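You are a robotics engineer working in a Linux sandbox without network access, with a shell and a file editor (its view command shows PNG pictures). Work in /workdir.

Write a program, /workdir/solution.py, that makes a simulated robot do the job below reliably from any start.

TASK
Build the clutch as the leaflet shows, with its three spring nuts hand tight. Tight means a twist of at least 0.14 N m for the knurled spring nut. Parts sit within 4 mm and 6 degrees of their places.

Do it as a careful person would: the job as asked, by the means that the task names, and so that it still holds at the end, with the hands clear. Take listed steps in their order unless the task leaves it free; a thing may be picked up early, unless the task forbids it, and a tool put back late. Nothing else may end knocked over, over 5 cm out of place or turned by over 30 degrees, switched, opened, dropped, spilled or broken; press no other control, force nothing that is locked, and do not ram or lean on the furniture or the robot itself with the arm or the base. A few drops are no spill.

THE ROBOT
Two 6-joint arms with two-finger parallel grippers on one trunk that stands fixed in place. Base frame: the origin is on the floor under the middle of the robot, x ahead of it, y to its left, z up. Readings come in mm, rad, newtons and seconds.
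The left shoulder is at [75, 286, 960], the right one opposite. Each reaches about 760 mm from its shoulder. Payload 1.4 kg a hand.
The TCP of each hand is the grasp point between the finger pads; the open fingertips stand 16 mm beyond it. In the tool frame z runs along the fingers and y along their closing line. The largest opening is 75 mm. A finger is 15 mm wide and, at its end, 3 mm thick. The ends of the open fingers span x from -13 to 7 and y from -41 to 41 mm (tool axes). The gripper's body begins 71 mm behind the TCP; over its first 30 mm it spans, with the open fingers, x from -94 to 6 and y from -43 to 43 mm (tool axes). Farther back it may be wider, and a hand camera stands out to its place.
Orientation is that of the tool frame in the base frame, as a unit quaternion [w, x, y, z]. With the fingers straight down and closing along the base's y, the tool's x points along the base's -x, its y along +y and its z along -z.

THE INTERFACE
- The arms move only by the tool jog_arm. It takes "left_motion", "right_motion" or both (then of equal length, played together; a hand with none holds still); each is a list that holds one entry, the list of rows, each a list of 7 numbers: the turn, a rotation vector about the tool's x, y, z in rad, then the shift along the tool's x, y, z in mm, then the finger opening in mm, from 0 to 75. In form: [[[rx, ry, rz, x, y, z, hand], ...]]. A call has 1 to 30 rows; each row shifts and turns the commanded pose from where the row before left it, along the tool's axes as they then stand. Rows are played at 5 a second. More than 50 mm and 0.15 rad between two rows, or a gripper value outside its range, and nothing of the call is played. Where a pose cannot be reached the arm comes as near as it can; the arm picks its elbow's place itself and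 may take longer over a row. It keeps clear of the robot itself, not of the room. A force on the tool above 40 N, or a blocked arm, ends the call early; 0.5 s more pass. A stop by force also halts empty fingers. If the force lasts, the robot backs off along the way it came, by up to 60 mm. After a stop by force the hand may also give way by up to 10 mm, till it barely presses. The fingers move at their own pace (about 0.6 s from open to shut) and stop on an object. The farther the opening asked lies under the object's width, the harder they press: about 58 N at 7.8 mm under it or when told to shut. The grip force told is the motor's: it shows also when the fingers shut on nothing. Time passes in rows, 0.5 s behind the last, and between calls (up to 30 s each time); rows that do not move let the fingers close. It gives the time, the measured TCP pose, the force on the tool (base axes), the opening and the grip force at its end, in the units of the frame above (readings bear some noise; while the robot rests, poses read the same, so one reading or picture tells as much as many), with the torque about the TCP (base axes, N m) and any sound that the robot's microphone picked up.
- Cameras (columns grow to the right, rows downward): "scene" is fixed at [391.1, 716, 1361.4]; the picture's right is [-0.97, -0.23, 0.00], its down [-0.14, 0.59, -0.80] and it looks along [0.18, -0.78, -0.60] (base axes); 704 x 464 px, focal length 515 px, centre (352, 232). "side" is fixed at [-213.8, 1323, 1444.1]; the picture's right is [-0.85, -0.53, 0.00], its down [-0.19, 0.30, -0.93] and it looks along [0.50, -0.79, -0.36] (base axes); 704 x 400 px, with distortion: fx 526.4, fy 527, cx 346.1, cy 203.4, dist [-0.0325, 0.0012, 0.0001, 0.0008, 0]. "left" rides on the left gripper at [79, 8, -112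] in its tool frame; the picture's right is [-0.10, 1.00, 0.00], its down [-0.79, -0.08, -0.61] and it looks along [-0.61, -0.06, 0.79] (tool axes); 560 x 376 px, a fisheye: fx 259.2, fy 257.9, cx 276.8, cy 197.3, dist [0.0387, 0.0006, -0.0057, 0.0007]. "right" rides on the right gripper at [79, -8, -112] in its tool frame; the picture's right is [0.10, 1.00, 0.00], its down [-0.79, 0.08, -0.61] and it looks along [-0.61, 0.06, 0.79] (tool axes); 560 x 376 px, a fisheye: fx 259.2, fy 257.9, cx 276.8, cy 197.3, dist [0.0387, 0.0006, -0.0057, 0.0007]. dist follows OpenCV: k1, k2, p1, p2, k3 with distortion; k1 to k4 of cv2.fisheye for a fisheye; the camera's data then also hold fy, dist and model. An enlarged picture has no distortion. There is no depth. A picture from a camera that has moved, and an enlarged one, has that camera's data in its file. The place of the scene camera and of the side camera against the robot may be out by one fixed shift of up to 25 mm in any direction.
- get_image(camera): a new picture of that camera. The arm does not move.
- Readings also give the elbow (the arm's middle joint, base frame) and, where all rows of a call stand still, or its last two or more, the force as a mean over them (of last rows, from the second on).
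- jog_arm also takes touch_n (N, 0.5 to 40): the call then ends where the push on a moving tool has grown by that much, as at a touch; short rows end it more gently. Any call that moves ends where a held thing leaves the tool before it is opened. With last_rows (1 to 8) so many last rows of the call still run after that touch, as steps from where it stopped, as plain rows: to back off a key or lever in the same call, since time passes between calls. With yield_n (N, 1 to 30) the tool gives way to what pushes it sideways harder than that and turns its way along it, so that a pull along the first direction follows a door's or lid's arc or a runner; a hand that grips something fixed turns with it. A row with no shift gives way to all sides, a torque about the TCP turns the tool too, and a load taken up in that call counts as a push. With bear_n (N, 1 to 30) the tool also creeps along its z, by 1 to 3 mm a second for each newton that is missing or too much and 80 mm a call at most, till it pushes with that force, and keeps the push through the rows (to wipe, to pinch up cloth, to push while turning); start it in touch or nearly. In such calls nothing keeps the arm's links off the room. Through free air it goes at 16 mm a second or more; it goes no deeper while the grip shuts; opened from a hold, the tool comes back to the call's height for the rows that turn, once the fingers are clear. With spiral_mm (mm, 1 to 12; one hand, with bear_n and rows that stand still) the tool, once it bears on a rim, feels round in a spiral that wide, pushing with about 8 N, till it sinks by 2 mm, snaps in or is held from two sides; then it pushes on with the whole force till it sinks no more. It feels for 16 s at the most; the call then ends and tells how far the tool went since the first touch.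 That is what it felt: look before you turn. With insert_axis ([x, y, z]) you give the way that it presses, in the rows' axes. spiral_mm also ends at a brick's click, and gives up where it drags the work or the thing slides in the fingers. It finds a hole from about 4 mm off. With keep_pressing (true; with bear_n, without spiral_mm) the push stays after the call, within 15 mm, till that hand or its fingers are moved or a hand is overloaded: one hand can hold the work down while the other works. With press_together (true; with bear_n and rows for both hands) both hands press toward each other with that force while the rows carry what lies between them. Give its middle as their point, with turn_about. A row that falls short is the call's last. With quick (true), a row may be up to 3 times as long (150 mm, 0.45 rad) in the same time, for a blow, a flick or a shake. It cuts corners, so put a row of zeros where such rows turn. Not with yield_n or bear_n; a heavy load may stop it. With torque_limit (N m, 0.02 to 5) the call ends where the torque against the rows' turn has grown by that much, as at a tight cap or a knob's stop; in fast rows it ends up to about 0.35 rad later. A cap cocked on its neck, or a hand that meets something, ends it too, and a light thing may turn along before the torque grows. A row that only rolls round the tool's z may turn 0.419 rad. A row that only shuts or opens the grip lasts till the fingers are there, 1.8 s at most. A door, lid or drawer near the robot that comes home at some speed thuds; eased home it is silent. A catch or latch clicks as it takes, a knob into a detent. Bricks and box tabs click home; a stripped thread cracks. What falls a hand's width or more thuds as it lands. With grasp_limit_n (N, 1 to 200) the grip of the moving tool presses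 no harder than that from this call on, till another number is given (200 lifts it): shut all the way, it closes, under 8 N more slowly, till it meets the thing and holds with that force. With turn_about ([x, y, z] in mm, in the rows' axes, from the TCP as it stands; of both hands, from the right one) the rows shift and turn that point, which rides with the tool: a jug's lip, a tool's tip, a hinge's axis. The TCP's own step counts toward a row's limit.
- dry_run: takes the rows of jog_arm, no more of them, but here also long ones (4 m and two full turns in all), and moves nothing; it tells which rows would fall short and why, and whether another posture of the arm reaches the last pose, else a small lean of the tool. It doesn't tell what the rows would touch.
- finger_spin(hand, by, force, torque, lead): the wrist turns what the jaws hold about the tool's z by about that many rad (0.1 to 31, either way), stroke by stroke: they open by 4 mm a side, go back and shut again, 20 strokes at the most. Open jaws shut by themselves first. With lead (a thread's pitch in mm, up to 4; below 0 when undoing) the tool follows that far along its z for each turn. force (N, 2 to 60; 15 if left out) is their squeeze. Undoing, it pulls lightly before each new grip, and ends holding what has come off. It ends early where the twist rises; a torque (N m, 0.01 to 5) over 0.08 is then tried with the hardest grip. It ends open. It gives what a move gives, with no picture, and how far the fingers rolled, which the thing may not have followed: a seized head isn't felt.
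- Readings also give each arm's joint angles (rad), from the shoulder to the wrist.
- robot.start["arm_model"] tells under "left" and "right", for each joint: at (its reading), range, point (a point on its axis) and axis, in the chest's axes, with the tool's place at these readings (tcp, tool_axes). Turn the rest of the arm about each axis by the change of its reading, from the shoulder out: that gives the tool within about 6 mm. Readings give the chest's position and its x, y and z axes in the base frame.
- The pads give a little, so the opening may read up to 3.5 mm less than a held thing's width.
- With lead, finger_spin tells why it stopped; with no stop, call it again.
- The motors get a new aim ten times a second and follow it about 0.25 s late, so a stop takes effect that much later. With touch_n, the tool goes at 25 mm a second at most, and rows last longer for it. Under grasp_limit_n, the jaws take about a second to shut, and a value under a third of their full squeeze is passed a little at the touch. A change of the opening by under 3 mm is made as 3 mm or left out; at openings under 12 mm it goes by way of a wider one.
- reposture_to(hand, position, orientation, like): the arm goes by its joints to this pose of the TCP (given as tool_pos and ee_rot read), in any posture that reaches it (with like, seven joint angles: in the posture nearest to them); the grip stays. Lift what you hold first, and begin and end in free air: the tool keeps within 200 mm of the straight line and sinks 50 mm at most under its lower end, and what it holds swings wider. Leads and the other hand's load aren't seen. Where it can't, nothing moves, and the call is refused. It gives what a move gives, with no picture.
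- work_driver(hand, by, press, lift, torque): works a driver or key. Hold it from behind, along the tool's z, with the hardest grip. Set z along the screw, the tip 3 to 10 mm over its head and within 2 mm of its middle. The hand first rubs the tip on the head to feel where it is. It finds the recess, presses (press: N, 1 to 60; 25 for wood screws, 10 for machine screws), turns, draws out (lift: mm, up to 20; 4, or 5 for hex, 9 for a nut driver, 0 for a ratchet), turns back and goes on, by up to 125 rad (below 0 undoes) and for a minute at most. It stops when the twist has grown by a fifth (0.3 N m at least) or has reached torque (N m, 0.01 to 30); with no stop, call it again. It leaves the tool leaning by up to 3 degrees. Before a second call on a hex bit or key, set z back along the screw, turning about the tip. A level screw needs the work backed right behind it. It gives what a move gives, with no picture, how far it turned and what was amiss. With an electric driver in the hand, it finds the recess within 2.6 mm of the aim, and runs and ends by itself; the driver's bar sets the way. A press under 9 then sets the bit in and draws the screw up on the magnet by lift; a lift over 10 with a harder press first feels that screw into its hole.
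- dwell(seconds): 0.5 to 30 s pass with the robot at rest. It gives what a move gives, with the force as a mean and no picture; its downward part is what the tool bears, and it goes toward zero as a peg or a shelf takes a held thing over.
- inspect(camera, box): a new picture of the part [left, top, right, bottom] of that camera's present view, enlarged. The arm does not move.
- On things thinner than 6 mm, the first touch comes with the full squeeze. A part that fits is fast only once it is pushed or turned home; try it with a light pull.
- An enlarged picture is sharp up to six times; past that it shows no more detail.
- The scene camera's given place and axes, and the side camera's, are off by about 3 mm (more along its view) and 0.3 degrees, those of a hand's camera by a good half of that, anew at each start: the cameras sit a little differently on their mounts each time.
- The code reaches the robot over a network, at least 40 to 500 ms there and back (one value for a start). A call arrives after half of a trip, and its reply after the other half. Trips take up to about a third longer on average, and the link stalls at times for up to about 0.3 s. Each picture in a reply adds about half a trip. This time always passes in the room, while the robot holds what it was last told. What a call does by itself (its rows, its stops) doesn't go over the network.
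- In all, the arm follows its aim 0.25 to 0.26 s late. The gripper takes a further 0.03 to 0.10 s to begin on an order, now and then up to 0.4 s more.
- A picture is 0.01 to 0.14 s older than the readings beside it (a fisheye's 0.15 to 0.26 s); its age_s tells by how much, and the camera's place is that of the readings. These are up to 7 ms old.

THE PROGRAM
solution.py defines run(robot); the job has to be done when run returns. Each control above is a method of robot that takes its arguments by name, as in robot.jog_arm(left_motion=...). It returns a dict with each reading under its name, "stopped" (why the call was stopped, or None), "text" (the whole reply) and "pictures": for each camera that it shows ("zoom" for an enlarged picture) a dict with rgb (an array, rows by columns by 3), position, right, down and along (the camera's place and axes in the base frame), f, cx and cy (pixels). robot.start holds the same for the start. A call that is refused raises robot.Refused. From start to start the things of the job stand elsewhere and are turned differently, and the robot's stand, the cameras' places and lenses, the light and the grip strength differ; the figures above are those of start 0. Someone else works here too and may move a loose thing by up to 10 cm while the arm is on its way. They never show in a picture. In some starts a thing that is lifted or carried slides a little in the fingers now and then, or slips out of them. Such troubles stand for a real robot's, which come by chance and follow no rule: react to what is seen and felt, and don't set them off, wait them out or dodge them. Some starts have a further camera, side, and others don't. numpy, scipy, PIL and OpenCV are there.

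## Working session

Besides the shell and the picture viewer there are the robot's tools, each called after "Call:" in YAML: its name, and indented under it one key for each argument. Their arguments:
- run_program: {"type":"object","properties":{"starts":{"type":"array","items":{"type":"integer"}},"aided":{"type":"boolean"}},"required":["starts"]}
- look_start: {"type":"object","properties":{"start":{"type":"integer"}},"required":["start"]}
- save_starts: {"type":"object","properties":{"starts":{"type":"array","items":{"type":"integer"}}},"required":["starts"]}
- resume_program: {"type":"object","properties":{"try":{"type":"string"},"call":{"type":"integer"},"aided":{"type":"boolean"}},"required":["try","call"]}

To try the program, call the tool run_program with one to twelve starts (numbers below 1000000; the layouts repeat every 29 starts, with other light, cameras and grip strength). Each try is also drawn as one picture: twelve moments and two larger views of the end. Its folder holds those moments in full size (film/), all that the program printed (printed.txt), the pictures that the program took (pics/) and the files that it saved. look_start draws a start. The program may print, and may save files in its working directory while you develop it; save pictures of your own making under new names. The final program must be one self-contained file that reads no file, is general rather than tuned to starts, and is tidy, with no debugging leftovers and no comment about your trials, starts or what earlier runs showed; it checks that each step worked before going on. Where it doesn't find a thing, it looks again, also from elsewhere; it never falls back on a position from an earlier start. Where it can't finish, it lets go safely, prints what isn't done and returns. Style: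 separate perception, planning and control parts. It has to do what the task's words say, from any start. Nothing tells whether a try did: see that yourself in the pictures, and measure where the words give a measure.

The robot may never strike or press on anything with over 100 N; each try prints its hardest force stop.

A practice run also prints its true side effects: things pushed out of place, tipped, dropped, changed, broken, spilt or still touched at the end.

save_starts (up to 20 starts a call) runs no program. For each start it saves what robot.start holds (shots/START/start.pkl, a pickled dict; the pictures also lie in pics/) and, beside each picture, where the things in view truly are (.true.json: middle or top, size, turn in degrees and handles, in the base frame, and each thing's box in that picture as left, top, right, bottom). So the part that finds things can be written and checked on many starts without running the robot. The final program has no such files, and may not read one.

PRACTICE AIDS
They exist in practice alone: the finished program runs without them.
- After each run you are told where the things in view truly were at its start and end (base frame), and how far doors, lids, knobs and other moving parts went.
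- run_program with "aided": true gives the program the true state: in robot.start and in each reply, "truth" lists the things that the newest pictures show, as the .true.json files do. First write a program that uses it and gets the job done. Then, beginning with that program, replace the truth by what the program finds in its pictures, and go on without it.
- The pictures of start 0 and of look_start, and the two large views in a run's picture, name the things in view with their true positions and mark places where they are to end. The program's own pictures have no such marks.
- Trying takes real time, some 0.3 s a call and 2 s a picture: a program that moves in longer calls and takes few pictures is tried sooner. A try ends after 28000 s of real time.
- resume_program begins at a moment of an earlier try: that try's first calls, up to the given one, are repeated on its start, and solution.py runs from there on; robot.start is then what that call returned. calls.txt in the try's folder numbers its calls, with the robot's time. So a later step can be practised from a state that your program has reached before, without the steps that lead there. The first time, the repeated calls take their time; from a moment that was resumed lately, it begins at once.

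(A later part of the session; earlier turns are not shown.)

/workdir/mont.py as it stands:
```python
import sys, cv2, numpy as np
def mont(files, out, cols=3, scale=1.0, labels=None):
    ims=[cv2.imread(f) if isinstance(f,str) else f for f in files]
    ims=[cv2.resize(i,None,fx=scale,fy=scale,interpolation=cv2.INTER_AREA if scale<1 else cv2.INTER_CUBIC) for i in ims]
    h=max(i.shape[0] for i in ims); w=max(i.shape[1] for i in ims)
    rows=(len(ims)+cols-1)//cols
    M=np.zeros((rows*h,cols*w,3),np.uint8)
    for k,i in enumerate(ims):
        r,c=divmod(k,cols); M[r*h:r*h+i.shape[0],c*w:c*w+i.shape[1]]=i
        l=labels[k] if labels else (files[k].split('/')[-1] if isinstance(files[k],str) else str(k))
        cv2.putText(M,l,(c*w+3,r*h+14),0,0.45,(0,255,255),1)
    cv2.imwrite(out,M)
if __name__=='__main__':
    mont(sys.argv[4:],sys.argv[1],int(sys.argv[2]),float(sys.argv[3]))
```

```bash
cd /workdir; head -16 runs/005_start0/printed.txt | cut -c1-200; python3 -c "
from mont import mont
import glob
f=sorted(glob.glob('runs/005_start0/pics/*zoom*.png'))
print(f)
mont([f[i] for i in (0,1,4,5)],'tmp/a.png',2,1.0)
g=sorted(glob.glob('runs/005_start0/pics/*right*.png'))
mont([g[1],f[2],f[3],g[-1],f[6]],'tmp/b.png',3,1.2)
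"
```

```text
cmd [500. -30. 900.] err [-0.8 -0.2  1.8] [ 0.35 -0.13 -0.38] [-6.2, -4.4, -2.0] None 3.0 []
cmd [500. -30. 900.] err [0.2 0.2 2. ] [ 0.38 -0.24 -0.38] [-1.4, -1.7, -1.2] None 3.9 []
cmd [500. -30. 900.] err [0.2 0.2 2. ] [ 0.38 -0.24 -0.38] [-1.5, -1.8, -0.2] None 4.7 []
4.38 times; it has an f, cx and cy of its own
5.02 times; it has an f, cx and cy of its own
2.04 times; it has an f, cx and cy of its own
5.39 times; it has an f, cx and cy of its own
cmd [500. -30. 900.] err [-0.3  0.  -3. ] [-0.18  0.32 -0.08] [6.3, 4.2, 1.3] None 8.8 []
4.38 times; it has an f, cx and cy of its own
cmd [500. -30. 900.] err [-1.2  0.5 -2.7] [-0.1   0.28  0.2 ] [1.9, 1.4, 0.6] None 13.4 []
4.38 times; it has an f, cx and cy of its own
cmd [ 560. -100.  880.] err [-1.1  0.5 -4.2] [-0.19  0.36  0.05] [5.6, 2.5, 0.4] None 16.3 []
1.63 times; it has an f, cx and cy of its own
cmd [ 561. -100.  880.] err [-2.   0.1 -4.7] [-0.22  0.47  0.06] [-0.2, 0.4, 0.0] None 17.5 []
cmd [ 562. -100.  880.] err [-0.9  0.4 -1.4] [ 0.02  0.04 -0.02] [-1.1, 1.1, -0.4] None 18.3 []
cmd [ 563. -100.  880.] err [-1.8  0.5 -1.1] [-0.07 -0.1  -0.05] [-0.3, -0.2, -0.6] None 19.1 []
['runs/005_start0/pics/005_zoom.png', 'runs/005_start0/pics/007_zoom.png', 'runs/005_start0/pics/009_zoom.png', 'runs/005_start0/pics/011_zoom.png', 'runs/005_start0/pics/014_zoom.png', 'runs/005_start0/pics/017_zoom.png', 'runs/005_start0/pics/020_zoom.png']
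```

View /workdir/tmp/a.png

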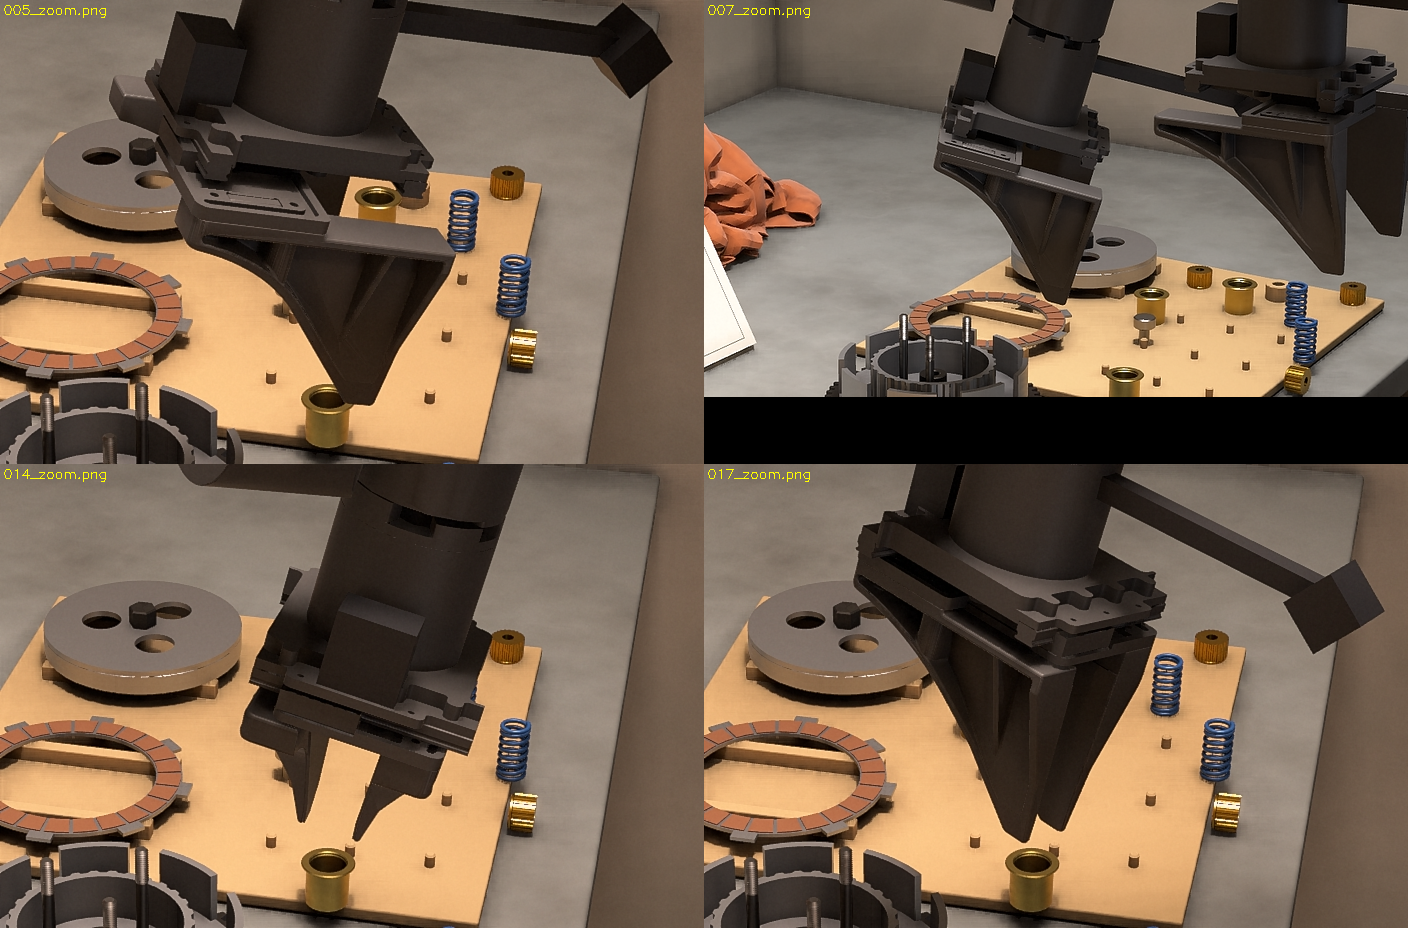

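View /workdir/tmp/b.png

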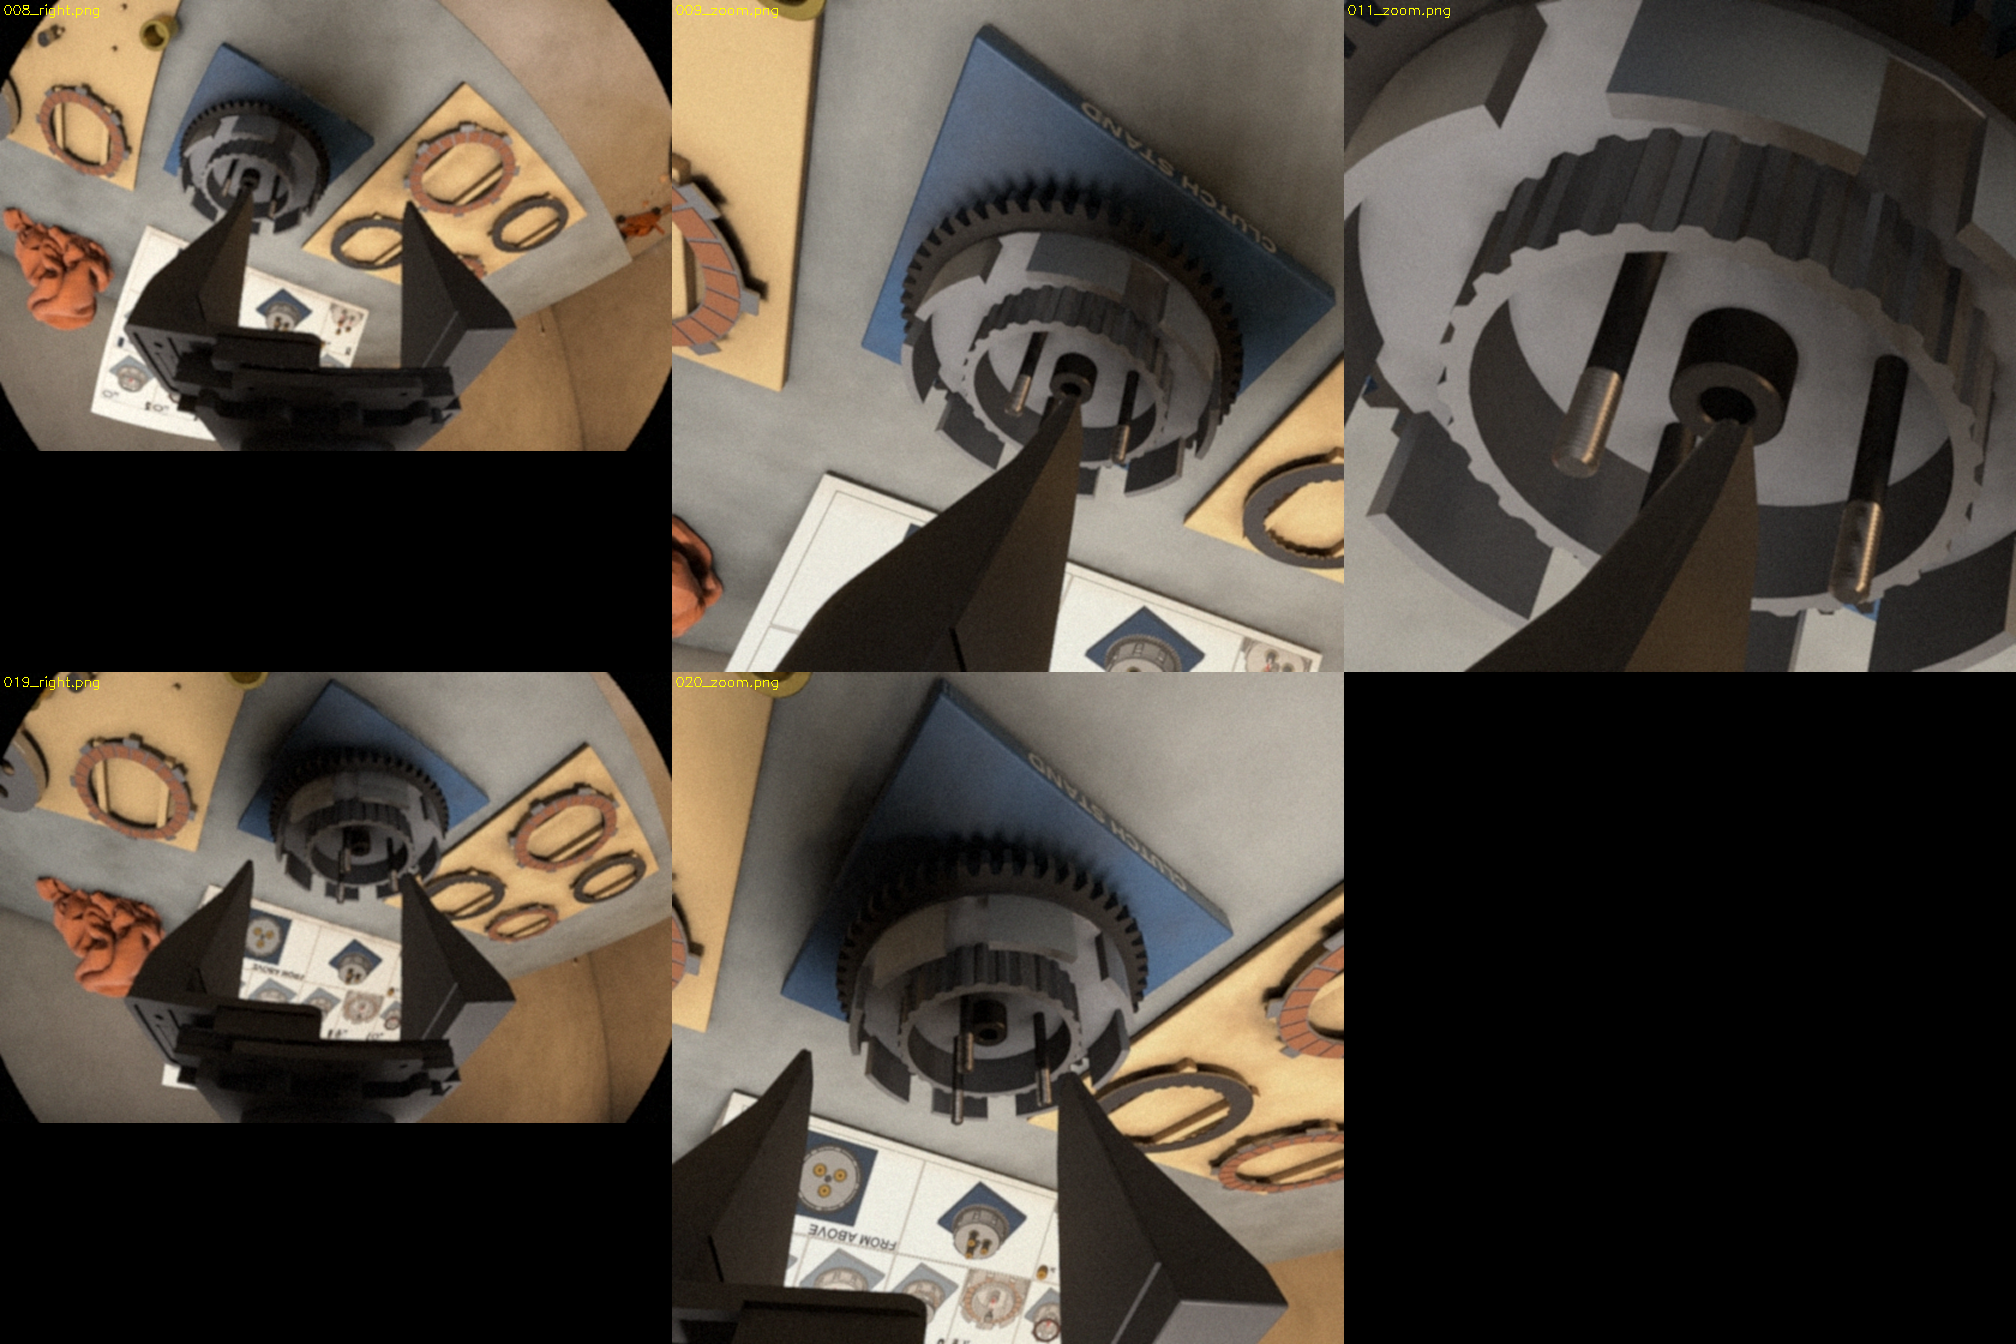

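```bash
cd /workdir; cat > dev0.py <<'E'
import numpy as np, pickle, os, sys
from scipy.spatial.transform import Rotation as Rot
np.set_printoptions(precision=2, suppress=True, linewidth=200)
def pose(r,h):
    q=r[h+'_ee_rot']; return np.array(r[h+'_tool_pos'],float), Rot.from_quat([q[1],q[2],q[3],q[0]]).as_matrix()
def down(yaw=0,pitch=0,roll=0):
    return Rot.from_euler('z',yaw,degrees=True).as_matrix()@Rot.from_euler('y',-pitch,degrees=True).as_matrix()@Rot.from_euler('z',roll,degrees=True).as_matrix()@np.diag([-1.,1,-1])
def rows(p0,R0,p1,R1,g,step=30):
    rv=Rot.from_matrix(R0.T@R1).as_rotvec()
    n=int(max(1,np.ceil(np.linalg.norm(p1-p0)/step),np.ceil(np.linalg.norm(rv)/0.12)))
    out=[];R=R0
    for i in range(n):
        out.append(list(rv/n)+list(R.T@(p1-p0)/n)+[g]); R=R@Rot.from_rotvec(rv/n).as_matrix()
    return out
def proj(p,P):
    d=np.array(P)-p['position']; x,y,z=d@p['right'],d@p['down'],d@p['along']
    if p.get('model')=='fisheye':
        r=np.hypot(x,y); t=np.arctan2(r,z); return p['cx']+p['f']*t*x/r,p['cy']+p['f']*t*y/r
    return p['cx']+p['f']*x/z,p['cy']+p['f']*y/z
class D:
    def __init__(s,robot):
        s.robot=robot;s.r=robot.start;s.c={h:pose(s.r,h) for h in('left','right')};s.log=open('log.txt','w');s.data=[]
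    def go(s,h,p1,R1,g=75,**kw):
        p1=np.array(p1,float);p,R=s.c[h]
        rr=rows(p,R,p1,R1,g); 
        if len(rr)<29: rr+=[[0]*6+[g]]
        s.r=r=s.robot.jog_arm(**{h+'_motion':[rr]},**kw)
        pm,Rm=pose(r,h); s.c[h]=(p1,R1)
        bad=[r[k] for k in r if 'out of reach' in k]
        if bad: s.c[h]=(pm,Rm)
        print('cmd',p1,'err',pm-p1,np.degrees(Rot.from_matrix(Rm@R1.T).as_rotvec()),r[h+'_wrist_force'],r['stopped'],r['clock'],bad,file=s.log,flush=True)
    def pic(s,cam):
        p=s.robot.get_image(camera=cam)['pictures'][cam]; s.data.append((cam,p,{k:v for k,v in s.r.items() if k not in('pictures','text')})); return p
    def zoom(s,cam,P,w,pic=None):
        pic=pic or s.pic(cam)
        u,v=proj(pic,P); H,W=pic['rgb'].shape[:2]; h=w*H/W
        box=[int(max(0,u-w)),int(max(0,v-h)),int(min(W,u+w)),int(min(H,v+h))]
        try: x=s.robot.inspect(camera=cam,box=box)
        except s.robot.Refused as e: print(e,box,file=s.log); return
        s.data.append((cam+'_zoom',x['pictures']['zoom'],{k:v for k,v in s.r.items() if k not in('pictures','text')}))
        print(cam,box,x['text'],x['pictures']['zoom']['f'],file=s.log)
    def save(s): pickle.dump(s.data,open('data.pkl','wb'))
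E
cat dev0.py > solution.py; cat >> solution.py <<'E'
def run(robot):
    print(os.getcwd(), os.listdir('.'), os.path.exists('/workdir/dev0.py'), os.cpu_count())
    d=D(robot)
    sc=robot.start['pictures']['scene']
    B=[488,106,795]
    for P in (B,[365,295,760],[362,445,759],[509,-227,770],[400,-100,760]): d.zoom('scene',P,58,sc)
    h='left'
    for p,R in (([520,150,930],down(-20,12)),([480,120,880],down(-20,0)),([470,110,880],down(-20,0,70)),([470,110,880],down(-20,0,-70)),([520,110,870],down(-20,40))):
        d.go(h,p,R); pic=d.pic(h); d.zoom(h,B,110,pic); d.zoom(h,B,60,pic)
    d.go(h,[400,295,900],down(0,0))
    d.go(h,[430,295,860],down(0,-25)); d.zoom(h,[365,295,760],90)
    d.go(h,[380,295,810],down(0,0)); d.zoom(h,[365,295,760],110)
    d.go(h,[430,445,860],down(0,-25)); d.zoom(h,[362,445,759],90)
    d.go(h,[380,445,810],down(0,0)); d.zoom(h,[362,445,759],110)
    d.go(h,[300,300,950],down(0,0))
    h='right'
    d.go(h,[420,-227,900],down(0,0))
    d.go(h,[510,-227,820],down(0,8)); d.zoom(h,[509,-227,770],110)
    d.go(h,[510,-227,840],down(0,50)); d.zoom(h,[509,-227,770],110)
    for P in ([338,-177,759],[374,-41,760],[394,-295,765],[379,-79,755]):
        d.go(h,np.array(P)+[45,0,55],down(0,-15)); d.zoom(h,P,46)
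        d.go(h,np.array(P)+[10,0,55],down(0,45)); d.zoom(h,P,46)
    d.save()
E
```

```text
(no output)
```

Call:
run_program:
  starts: [9]

```text
start 9: the program ran to its end; ended at 72 s after 70 calls; force stops 0; side effects: none; picture: runs/006_start9/film.png
truly, at the start (base frame, mm): clutch basket middle [488.0, 106.0, 786.0], turned 19.0 degrees; friction plate middle [365.0, 295.0, 760.0], turned -89.0 degrees; steel plate middle [362.0, 445.0, 759.0], turned -89.0 degrees; friction plate middle [512.0, 448.0, 760.0], turned -89.0 degrees; steel plate middle [515.0, 298.0, 759.0], turned -89.0 degrees; friction plate middle [520.0, -90.0, 760.0], turned -90.0 degrees; clutch lifter middle [338.0, -177.0, 759.0], turned 18.0 degrees; pressure plate middle [509.0, -227.0, 770.0], turned -71.0 degrees; spring cup middle [374.0, -41.0, 760.0], turned 81.0 degrees; clutch spring middle [418.0, -26.0, 765.0], turned -114.0 degrees; spring cup middle [410.0, -125.0, 760.0], turned -90.0 degrees; clutch spring middle [394.0, -295.0, 765.0], turned 96.0 degrees; spring cup middle [330.0, -107.0, 760.0], turned -139.0 degrees; clutch spring middle [281.0, -288.0, 748.0], turned 90.0 degrees; knurled spring nut middle [379.0, -79.0, 755.0], turned -99.0 degrees; knurled spring nut middle [381.0, -228.0, 755.0], turned -86.0 degrees
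truly, at the end (base frame, mm): clutch basket middle [488.0, 106.0, 786.0], turned 19.0 degrees; friction plate middle [365.0, 295.0, 760.0], turned -89.0 degrees; steel plate middle [362.0, 445.0, 759.0], turned -89.0 degrees; friction plate middle [512.0, 448.0, 760.0], turned -89.0 degrees; steel plate middle [515.0, 298.0, 759.0], turned -89.0 degrees; friction plate middle [520.0, -90.0, 760.0], turned -90.0 degrees; clutch lifter middle [338.0, -177.0, 759.0], turned 18.0 degrees; pressure plate middle [509.0, -227.0, 770.0], turned -71.0 degrees; spring cup middle [374.0, -41.0, 760.0], turned 81.0 degrees; clutch spring middle [418.0, -26.0, 765.0], turned -114.0 degrees; spring cup middle [410.0, -125.0, 760.0], turned -90.0 degrees; clutch spring middle [394.0, -295.0, 765.0], turned 96.0 degrees; spring cup middle [330.0, -107.0, 760.0], turned -139.0 degrees; clutch spring middle [281.0, -288.0, 748.0], turned 90.0 degrees; knurled spring nut middle [379.0, -79.0, 755.0], turned -99.0 degrees; knurled spring nut middle [381.0, -228.0, 755.0], turned -86.0 degrees
/workdir/runs/006_start9 ['.link', 'solution.py', 'printed.txt', 'pics'] True 2
```

```bash
cd /workdir; grep -v "^left\|^right\|^scene" runs/006_start9/log.txt | cut -c1-220 | grep -v "\[\]$"; grep "times" runs/006_start9/log.txt | sed -n '6,8p'; python3 -c "
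from mont import mont
import glob
f=sorted(glob.glob('runs/006_start9/pics/*zoom*.png'))
print(len(f))
mont(f[6:15:2]+f[15:19]+f[19:21]+[f[7]],'tmp/a.png',4,0.9)
mont(f[21:],'tmp/b.png',4,0.8)
"
```

```text
cmd [430. 295. 860.] err [-6.8  0.3  8.7] [-0.07 -6.11 -0.34] [-2.0, 0.9, 0.3] None 26.6 ['row 4 (row 4: joint 4 at its end (1 is at the shoulder); short by 11.0 mm and 0.105 rad)']
cmd [430. 445. 860.] err [-10.7 -30.1 -11.3] [ 0.25 -4.96  0.06] [-5.0, -1.6, -0.3] None 31.2 ['row 5 (row 5: joint 4 at its end (1 is at the shoulder); short by 7.0 mm and 0.017 rad)']
cmd [419. -41. 815.] err [-3.2 -3.7 -1.9] [-0.8  -0.86  0.1 ] [0.2, 0.2, -0.6] None 53.8 ['row 9 (row 9: joint 4 at its end (1 is at the shoulder); short by 4.0 mm and 0.017 rad)']
left [108, 0, 328, 145] 1.81 times; it has an f, cx and cy of its own 468.6
left [158, 31, 278, 111] 3.78 times; it has an f, cx and cy of its own 980.1
left [154, 65, 374, 213] 2.20 times; it has an f, cx and cy of its own 570.3
29
```

View /workdir/tmp/a.png

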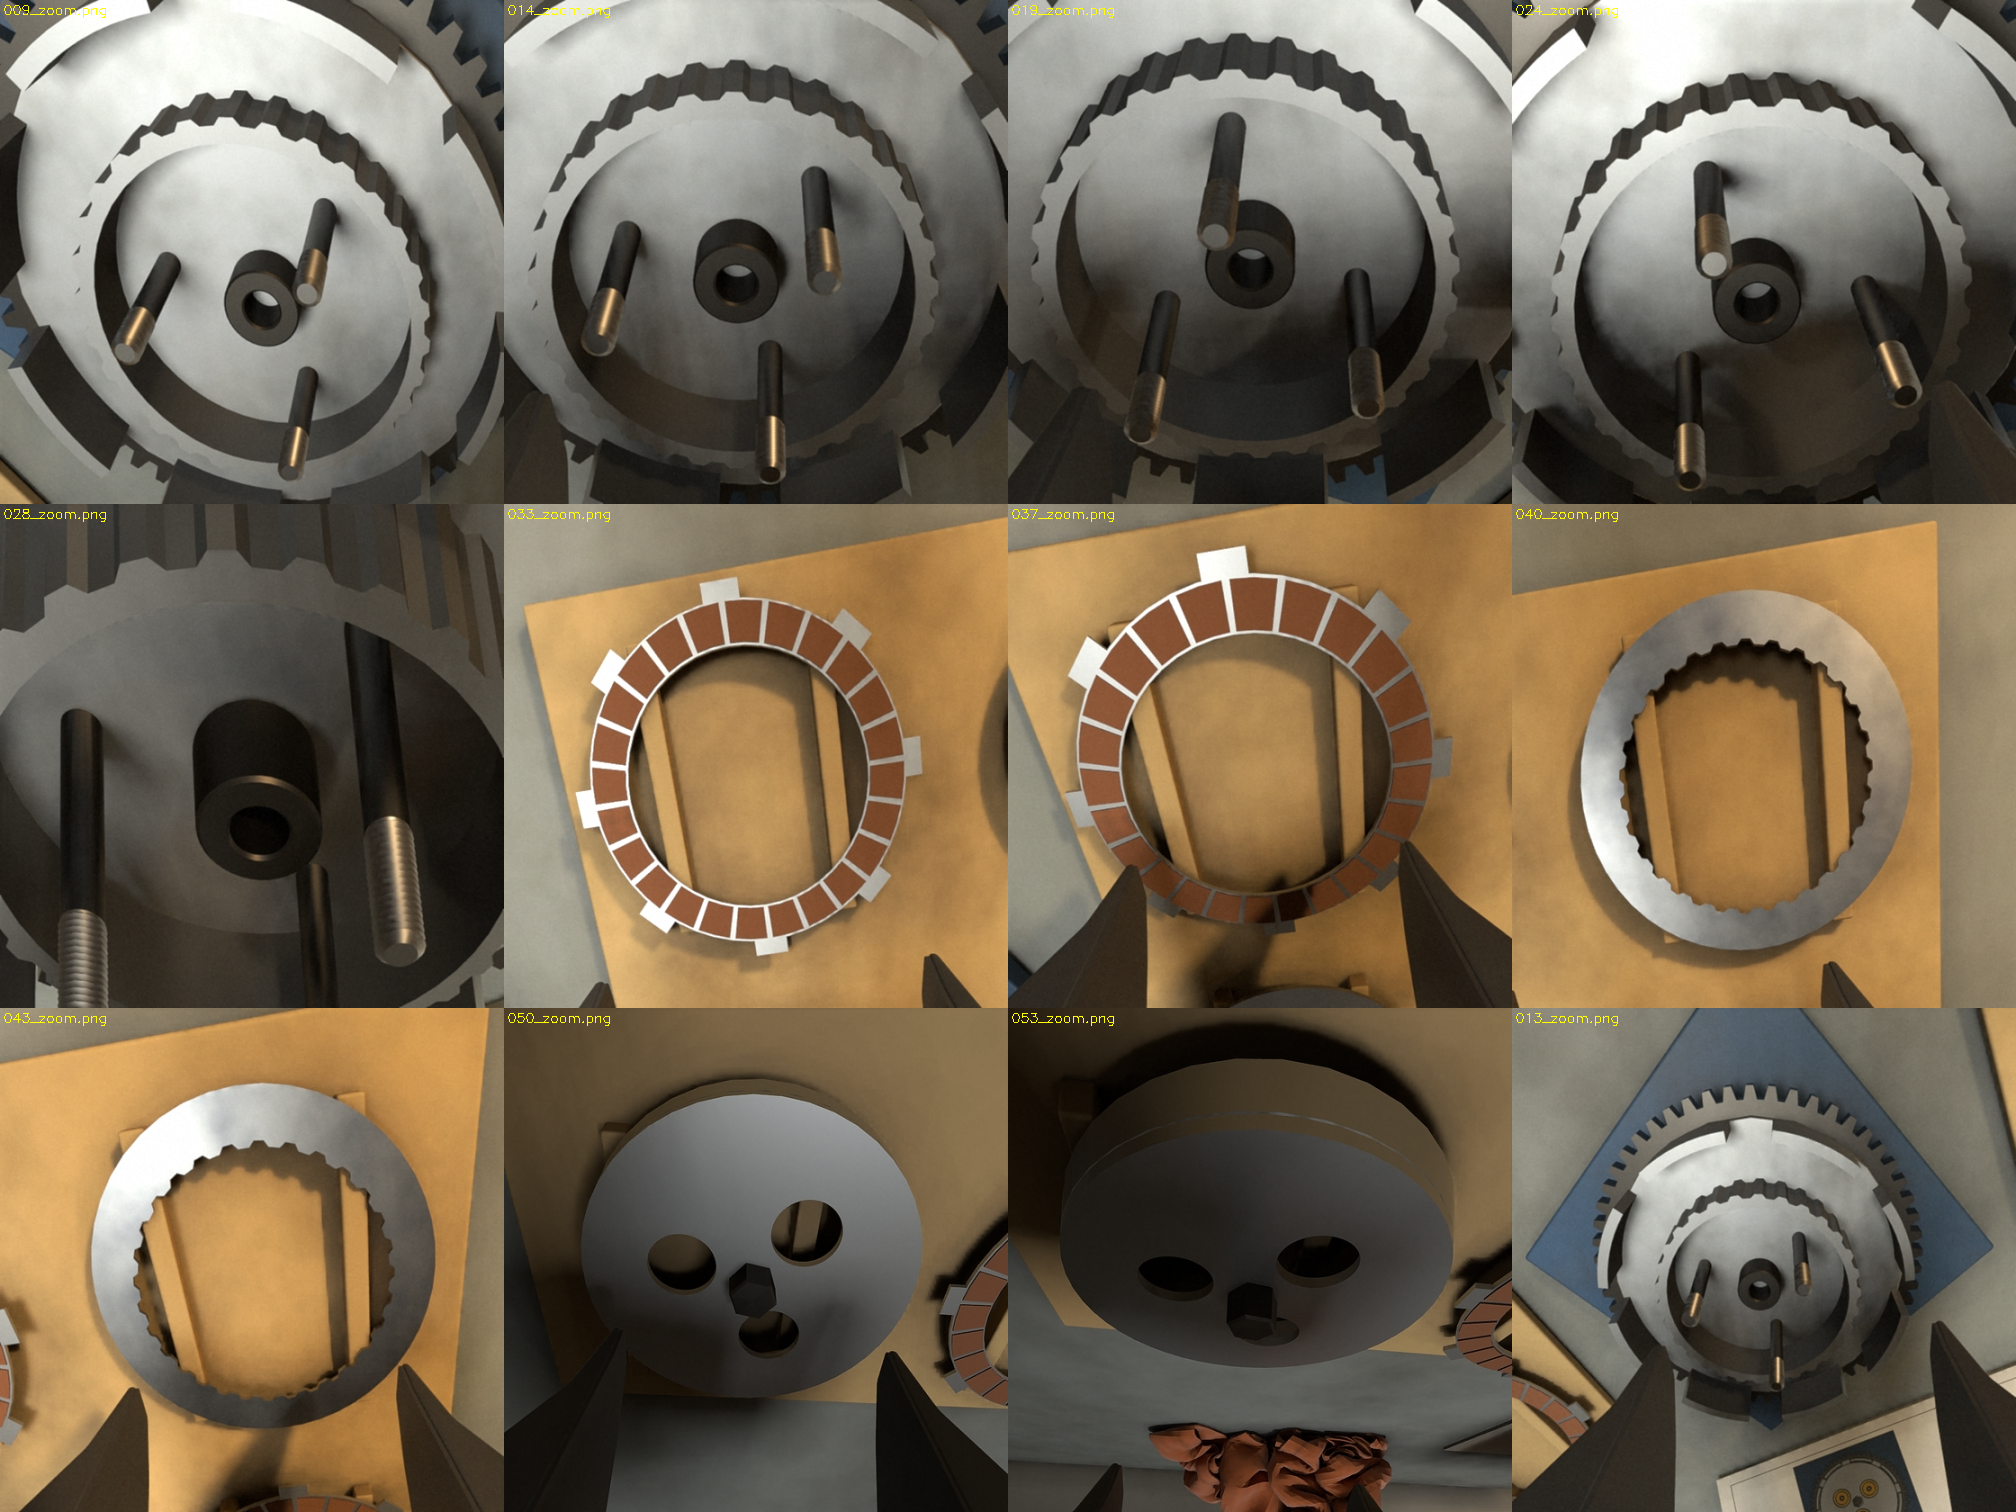

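View /workdir/tmp/b.png

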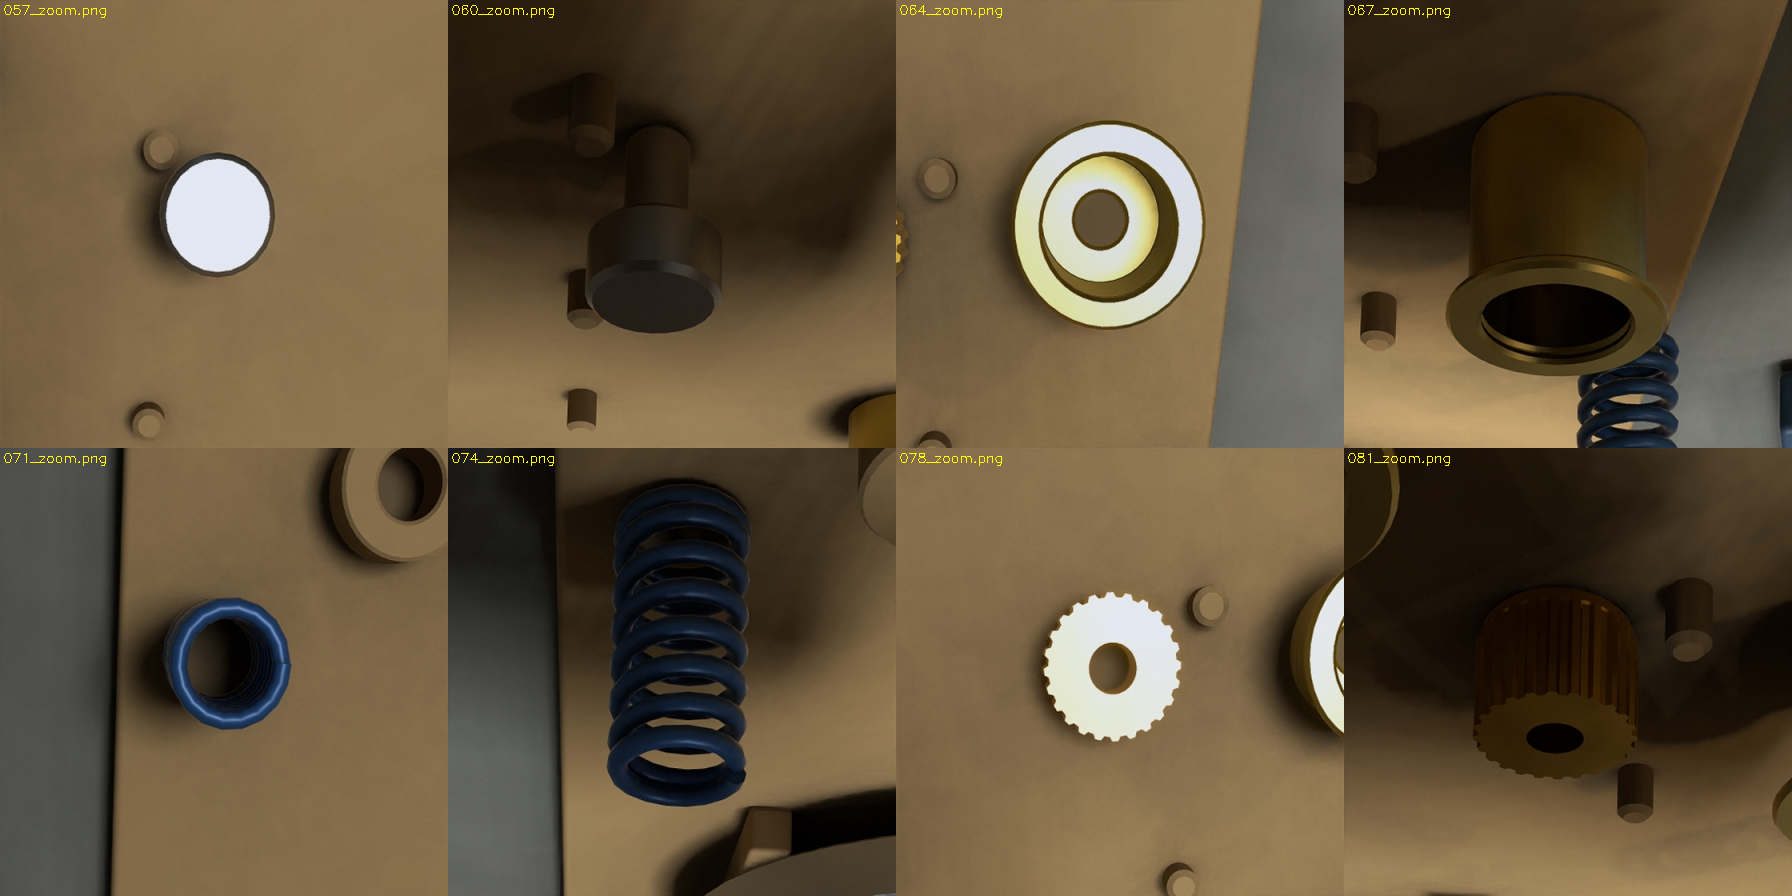

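```bash
mkdir -p /workdir/src; cd /workdir; cat > src/a_geom.py <<'E'
import itertools

import cv2
import numpy as np
from scipy.spatial.transform import Rotation

# ======================================================================================
# GEOMETRY: poses are 4 x 4 matrices, lengths are mm, angles are rad unless named deg
# ======================================================================================
UP = np.array([0.0, 0.0, 1.0])
rad, deg = np.radians, np.degrees


def unit(v):
    v = np.asarray(v, float)
    return v / np.maximum(np.linalg.norm(v, axis=-1, keepdims=True), 1e-12)


def norm(v):
    return float(np.linalg.norm(v))


def rot(vector):
    return cv2.Rodrigues(np.asarray(vector, float).reshape(3, 1).copy())[0]


def rotvec(R):
    return Rotation.from_matrix(R).as_rotvec()


def rot_z(angle):
    return rot([0.0, 0.0, angle])


def frame(p=(0.0, 0.0, 0.0), R=None):
    T = np.eye(4)
    T[:3, 3] = p
    if R is not None:
        T[:3, :3] = R
    return T


def inv(T):
    return frame(-T[:3, :3].T @ T[:3, 3], T[:3, :3].T)


def apply(T, points):
    return np.asarray(points, float) @ T[:3, :3].T + T[:3, 3]


def shifted(T, d):
    return frame(T[:3, 3] + d, T[:3, :3])


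def turned(T, vector, pivot=None):
    """T turned by a rotation vector of the parent frame about a point (its origin by default)."""
    pivot = T[:3, 3] if pivot is None else np.asarray(pivot, float)
    R = rot(vector)
    return frame(pivot + R @ (T[:3, 3] - pivot), R @ T[:3, :3])


def nudged(T, step):
    """T shifted by step[:3] and turned by step[3:] about its origin, along the parent's axes."""
    return frame(T[:3, 3] + step[:3], rot(step[3:]) @ T[:3, :3])


def offset(A, B):
    """The step that nudges B into A."""
    return np.r_[A[:3, 3] - B[:3, 3], rotvec(A[:3, :3] @ B[:3, :3].T)]


def wrap(angle, period=2 * np.pi):
    return (angle + period / 2) % period - period / 2


def yaw_of(T):
    return float(np.arctan2(T[1, 0] - T[0, 1], T[0, 0] + T[1, 1]))


def angle_between(a, b):
    return float(np.arctan2(norm(np.cross(a, b)), np.dot(a, b)))


def tilt_of(T):
    return angle_between(T[:3, 2], UP)


def swing(a, b):
    """The shortest rotation vector that takes direction a to direction b."""
    return unit(np.cross(a, b)) * angle_between(a, b)


def heading(angle):
    return np.array([np.cos(angle), np.sin(angle), 0.0])


def skew(v):
    return np.array([[0, -v[2], v[1]], [v[2], 0, -v[0]], [-v[1], v[0], 0.0]])
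E
cat > vis0.py <<'E'
import sys; sys.path.insert(0,'/workdir/src')
from a_geom import *
import pickle
class View:
    def __init__(s,pic):
        s.rgb=pic['rgb']; s.h,s.w=s.rgb.shape[:2]
        R=Rotation.from_matrix(np.array([pic['right'],pic['down'],pic['along']]).T).as_matrix()
        s.pose=frame(pic['position'],R)
        s.f=np.array([pic['f'],pic.get('fy',pic['f'])]); s.c=np.array([pic['cx'],pic['cy']]); s.model=pic.get('model'); s.dist=pic.get('dist')
        s._g={}
    def project(s,Q):
        Q=np.asarray(Q,float)
        if s.model=='fisheye':
            r=np.maximum(np.hypot(Q[...,0],Q[...,1]),1e-9); t=np.arctan2(r,Q[...,2]); k=s.dist;t2=t*t
            xy=Q[...,:2]*(t*(1+t2*(k[0]+t2*(k[1]+t2*(k[2]+t2*k[3]))))/r)[...,None]
        else:
            xy=Q[...,:2]/np.maximum(Q[...,2:],1e-6)
            if s.model=='radial':
                k=s.dist;x,y=xy[...,0],xy[...,1];r2=x*x+y*y;a=1+r2*(k[0]+r2*(k[1]+r2*k[4]))
                xy=np.stack([x*a+2*k[2]*x*y+k[3]*(r2+2*x*x),y*a+k[2]*(r2+2*y*y)+2*k[3]*x*y],-1)
        return xy*s.f+s.c
    def grad(s,sig):
        if sig not in s._g:
            im=np.log(cv2.GaussianBlur(s.rgb.astype(np.float32),(0,0),sig)+25)
            s._g[sig]=(cv2.Sobel(im,cv2.CV_32F,1,0,scale=sig/8),cv2.Sobel(im,cv2.CV_32F,0,1,scale=sig/8))
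        return s._g[sig]
def samp(im,uv):
    sh=uv.shape[:-1]; m=(uv.reshape(sh[0],-1,2)-0.5).astype(np.float32)
    return cv2.remap(im,m,None,cv2.INTER_LINEAR,borderMode=cv2.BORDER_REPLICATE).reshape(sh+im.shape[2:])
class Shape:
    def __init__(s): s.P=[];s.T=[];s.N1=[];s.N2=[];s.cyl=[];s.solids=[];s.tag=[];s.cur=0
    def add(s,P,T,n1,n2):
        P=np.atleast_2d(P)
        for l,v in ((s.P,P),(s.T,T),(s.N1,n1),(s.N2,n2)): l.append(np.broadcast_to(np.asarray(v,float),P.shape))
        s.tag.append(np.full(len(P),s.cur))
    def line(s,a,b,n1,n2,n):
        a=np.array(a,float);b=np.array(b,float);s.add(a+(b-a)*((np.arange(n)+.5)/n)[:,None],unit(b-a),n1,n2)
    def arc(s,r,z,out,up,n,a0=0,a1=2*np.pi,c=(0,0)):
        a=a0+(a1-a0)*(np.arange(n)+.5)/n;e=np.c_[np.cos(a),np.sin(a),0*a]
        s.add(e*r+[c[0],c[1],z],np.cross(UP,e),e*out,UP*up)
    def done(s):
        s.P,s.T,s.N1,s.N2=[np.vstack(x) for x in(s.P,s.T,s.N1,s.N2)];s.tag=np.concatenate(s.tag);return s
    def edges(s,eye):
        d=unit(eye-s.P);a=(d*s.N1).sum(1);b=(d*s.N2).sum(1)
        ok=np.maximum(a,b)>0.08
        P=[s.P];T=[s.T];O=[ok];tag=[s.tag]
        for cx,cy,r,z0,z1,n,t in s.cyl:
            v=eye[:2]-[cx,cy];L=np.hypot(*v);a0=np.arctan2(v[1],v[0]);da=np.arccos(min(1,r/L))
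            for a in(a0-da,a0+da):
                z=z0+(z1-z0)*(np.arange(n)+.5)/n
                P.append(np.c_[np.full(n,cx+r*np.cos(a)),np.full(n,cy+r*np.sin(a)),z]);T.append(np.tile(UP,(n,1)));O.append(np.full(n,L>r*1.5));tag.append(np.full(n,t))
        return np.vstack(P),np.vstack(T),np.concatenate(O),np.concatenate(tag)
    def inside(s,Q,m=0.25):
        out=np.zeros(Q.shape[:-1],bool)
        for cx,cy,r0,r1,z0,z1,fn in s.solids:
            k=(Q[...,2]>z0+m)&(Q[...,2]<z1-m); q=Q[k]; r=np.hypot(q[:,0]-cx,q[:,1]-cy)
            i=(r<r1-m)&(r>(r0+m if r0 else -1))
            if fn: i&=fn(q)
            out[k]|=i
        return out
    def visible(s,P,eye):
        t=np.r_[np.arange(.8,20,.8),np.arange(20,130,1.5)]
        return ~s.inside(P[:,None]+unit(eye-P)[:,None]*t[None,:,None]).any(1)
def pol(r,a,z=0): return np.array([r*np.cos(a),r*np.sin(a),z])
def toothed(S,n,r0,r1,w0,w1,ph,z,out,up=1,k=1):
    p=2*np.pi/n
    for i in range(n):
        a=ph+i*p;pts=[pol(r0,a-w0/2*p,z),pol(r1,a-w1/2*p,z),pol(r1,a+w1/2*p,z),pol(r0,a+w0/2*p,z),pol(r0,a+p-w0/2*p,z)]
        for A,B in zip(pts,pts[1:]): S.line(A,B,out*np.cross(unit(B-A),UP),UP*up,k)
BP=dict(sw=80,sz=12,gr0=66,gr1=71,gz=30,gw0=.6,gw1=.35,gph=0,fr0=57.5,fr1=61.5,fz0=35,fz1=62,slot=7,fph=0,hr0=38.5,hr1=40.5,hw0=.6,hw1=.35,hph=0,hz=62,hri=35,hfz=41,br=9,bh=4.5,bz=56.5,R=24,sr=3,sz1=91,sph=0,tz=76)
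def basket(p,ng=60,nh=30):
    S=Shape();g=type('P',(),p)
    S.cur=0
    for i in range(4):
        R=rot_z(i*np.pi/2);S.line(R@[g.sw,-g.sw+2,g.sz],R@[g.sw,g.sw-2,g.sz],R[:,0],UP,40)
    S.cur=1;toothed(S,ng,g.gr0,g.gr1,g.gw0,g.gw1,g.gph,g.gz,1)
    S.solids.append((0,0,0,g.gr0+2,g.gz-8,g.gz,None));S.solids.append((0,0,0,g.fr1,g.gz,g.fz0,None))
    for i in range(8):
        S.cur=2
        a=g.fph+i*np.pi/4;b=a+np.pi/4;h=g.slot/60
        S.arc(g.fr1,g.fz1,1,1,12,a+h,b-h);S.arc(g.fr0,g.fz1,-1,1,12,a+h,b-h)
        S.cur=3;S.arc(g.fr0,g.fz0,-1,1,10,a+h,b-h);S.cur=2
        for c,sg in((a+h,-1),(b-h,1)):
            t=sg*np.cross(UP,heading(c))
            S.line(pol(g.fr1,c,g.fz0),pol(g.fr1,c,g.fz1),heading(c),t,8);S.line(pol(g.fr0,c,g.fz0),pol(g.fr0,c,g.fz1),-heading(c),t,8)
            S.line(pol(g.fr0,c,g.fz1),pol(g.fr1,c,g.fz1),t,UP,2)
    S.solids.append((0,0,g.fr0,g.fr1,g.fz0,g.fz1,lambda q:np.abs(wrap(np.arctan2(q[:,1],q[:,0])-g.fph,np.pi/4))>(g.slot+.3)/60))
    S.cur=4;toothed(S,nh,g.hr0,g.hr1,g.hw0,g.hw1,g.hph,g.hz,1);S.cur=5;toothed(S,nh,g.hr0,g.hr1,g.hw0,g.hw1,g.hph,g.fz0,1)
    S.cur=6;S.arc(g.hri,g.hz,-1,1,70);S.arc(g.hri,g.hfz,-1,1,70)
    S.solids+=[(0,0,g.hri,g.hr0,g.fz0,g.hz,None),(0,0,0,g.hri+1,g.fz0,g.hfz,None),(0,0,g.bh,g.br,g.hfz,g.bz,None)]
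    S.cur=7;S.arc(g.br,g.bz,1,1,24);S.arc(g.bh,g.bz,-1,1,16);S.arc(g.br,g.hfz,1,1,24);S.cyl.append((0,0,g.br,g.hfz,g.bz,5,7))
    for i in range(3):
        S.cur=8;c=pol(g.R,g.sph+i*2*np.pi/3)[:2]
        S.cyl.append((c[0],c[1],g.sr,g.hfz,g.sz1-1,16,8));S.arc(g.sr-.6,g.sz1,1,1,10,c=c);S.arc(g.sr,g.hfz,1,1,8,c=c);S.arc(g.sr,g.tz,1,0,8,c=c)
        S.solids.append((c[0],c[1],0,g.sr,g.hfz,g.sz1-.5,None))
    return S.done()
def image_edges(v,P,T,C):
    Q=apply(C,P);u=v.project(Q);t=v.project(Q+T@C[:3,:3].T*.1)-u;L=np.linalg.norm(t,axis=1);t=unit(t)
    return u,np.c_[-t[:,1],t[:,0]],(Q[:,2]>10)&(u>3).all(1)&(u[:,0]<v.w-3)&(u[:,1]<v.h-3)&(L>0.03*v.f[0]/np.abs(Q[:,2]))
def search(v,u,n,w,sig,K=4):
    gx,gy=v.grad(sig);st=max(1,sig*.7);d=np.arange(-int(w/st)-1,int(w/st)+2)*st
    uv=u[:,None]+n[:,None]*d[None,:,None];X=samp(gx,uv);Y=samp(gy,uv)
    a=((X*n[:,0,None,None]+Y*n[:,1,None,None])**2).sum(2);b=(X*X+Y*Y).sum(2)+1e-9
    e=np.sqrt(a);m=e[:,1:-1];pk=(m>e[:,:-2])&(m>=e[:,2:])
    sub=.5*(e[:,:-2]-e[:,2:])/np.minimum(e[:,:-2]-2*m+e[:,2:],-1e-9)
    s=pk*(m*m/(m*m+.025**2))*(a/b)[:,1:-1]**4
    i=np.argsort(-s,1)[:,:K];r=np.arange(len(u))[:,None]
    return (d[1:-1]+np.clip(sub,-.5,.5)*st)[r,i],s[r,i]
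def soft(D,W,r,s):
    e=D-r[:,None];k=W*np.exp(-.5*(e/s)**2);t=k.sum(1)
    return (k*e).sum(1)/(t+1e-9),t/(t+.15)
def fit(v,S,C,sched=((24,3,10),(12,2,5),(6,1.2,2.5),(4,1,1.2)),prior=(20,.1),mask=None,tags=None):
    """C: camera<-object"""
    C0=C.copy();W0=np.diag([prior[0]**-2]*3+[prior[1]**-2]*3)
    for w,sig,s in sched:
        eye=inv(C)[:3,3];P,T,ok,tag=S.edges(eye);u,n,o2=image_edges(v,P,T,C);ok=ok&o2
        if tags is not None: ok&=np.isin(tag,tags)
        ok[ok]=S.visible(P[ok],eye)
        P,T,u,n=P[ok],T[ok],u[ok],n[ok]
        if len(P)<10: return C,0,ok
        D,W=search(v,u,n,w,sig)
        for it in range(8):
            Q=apply(C,P);uu=v.project(Q);r=((uu-u)*n).sum(1)
            G=np.stack([((v.project(Q+.01*e)-uu)*n).sum(1)*100 for e in np.eye(3)],1);J=np.c_[G,np.cross(Q-C[:3,3],G)]
            e,wt=soft(D,W,r,s);A=(J.T*wt)@J/(s*s*6)+W0
            C=nudged(C,np.linalg.solve(A,J.T@(wt*e)/(s*s*6)+W0@offset(C0,C)))
    return C,wt.mean(),ok
def draw(v,S,C,scale=1,im=None,col=(0,255,0)):
    if im is None:
        im=cv2.resize((255*(v.rgb[...,::-1]/255)**.7).astype(np.uint8),None,fx=scale,fy=scale,interpolation=cv2.INTER_CUBIC)
    eye=inv(C)[:3,3];P,T,ok,tag=S.edges(eye);u,n,o2=image_edges(v,P,T,C);ok=ok&o2;ok[ok]=S.visible(P[ok],eye)
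    for a,m in zip(u[ok]*scale-.5,n[ok]):
        t=np.array([m[1],-m[0]])*1.5;cv2.line(im,tuple(((a-t)*16).astype(int)),tuple(((a+t)*16).astype(int)),col,1,cv2.LINE_AA,4)
    return im
def rectify(v,C,z,half,res=4):
    g=np.arange(-half,half,1/res);X,Y=np.meshgrid(g,-g);u=v.project(apply(C,np.stack([X,Y,0*X+z],-1)))
    return (255*(samp(v.rgb,u)[...,::-1]/255)**.7).astype(np.uint8)
E
cat > t1.py <<'E'
from vis0 import *
from mont import mont
import json
def load(run,n):
    p=json.load(open(f'runs/{run}/pics/{n}.json'));p['rgb']=cv2.imread(f'runs/{run}/pics/{n}.png')[...,::-1].copy();return View(p)
if __name__=='__main__':
    S=basket(BP);ims=[]
    for run,n,B in(('003_start0','008_zoom',(604,-52,-95)),('006_start9','001_zoom',(488,106,19))):
        v=load(run,n);C=inv(v.pose)@frame([B[0],B[1],740],rot_z(rad(B[2])))
        C,q,_=fit(v,S,C,tags=[0,2,4,6,7],prior=(8,.01));print(q,(v.pose@C)[:3,3])
        ims.append(draw(v,S,C,1.4))
    mont(ims,'tmp/a.png',2)
E
python3 t1.py
```

```text
0.3064887221538074 [608.84368415 -55.43003888 734.11392817]
0.3712515923212508 [486.34714545  94.40092215 755.04934426]
```

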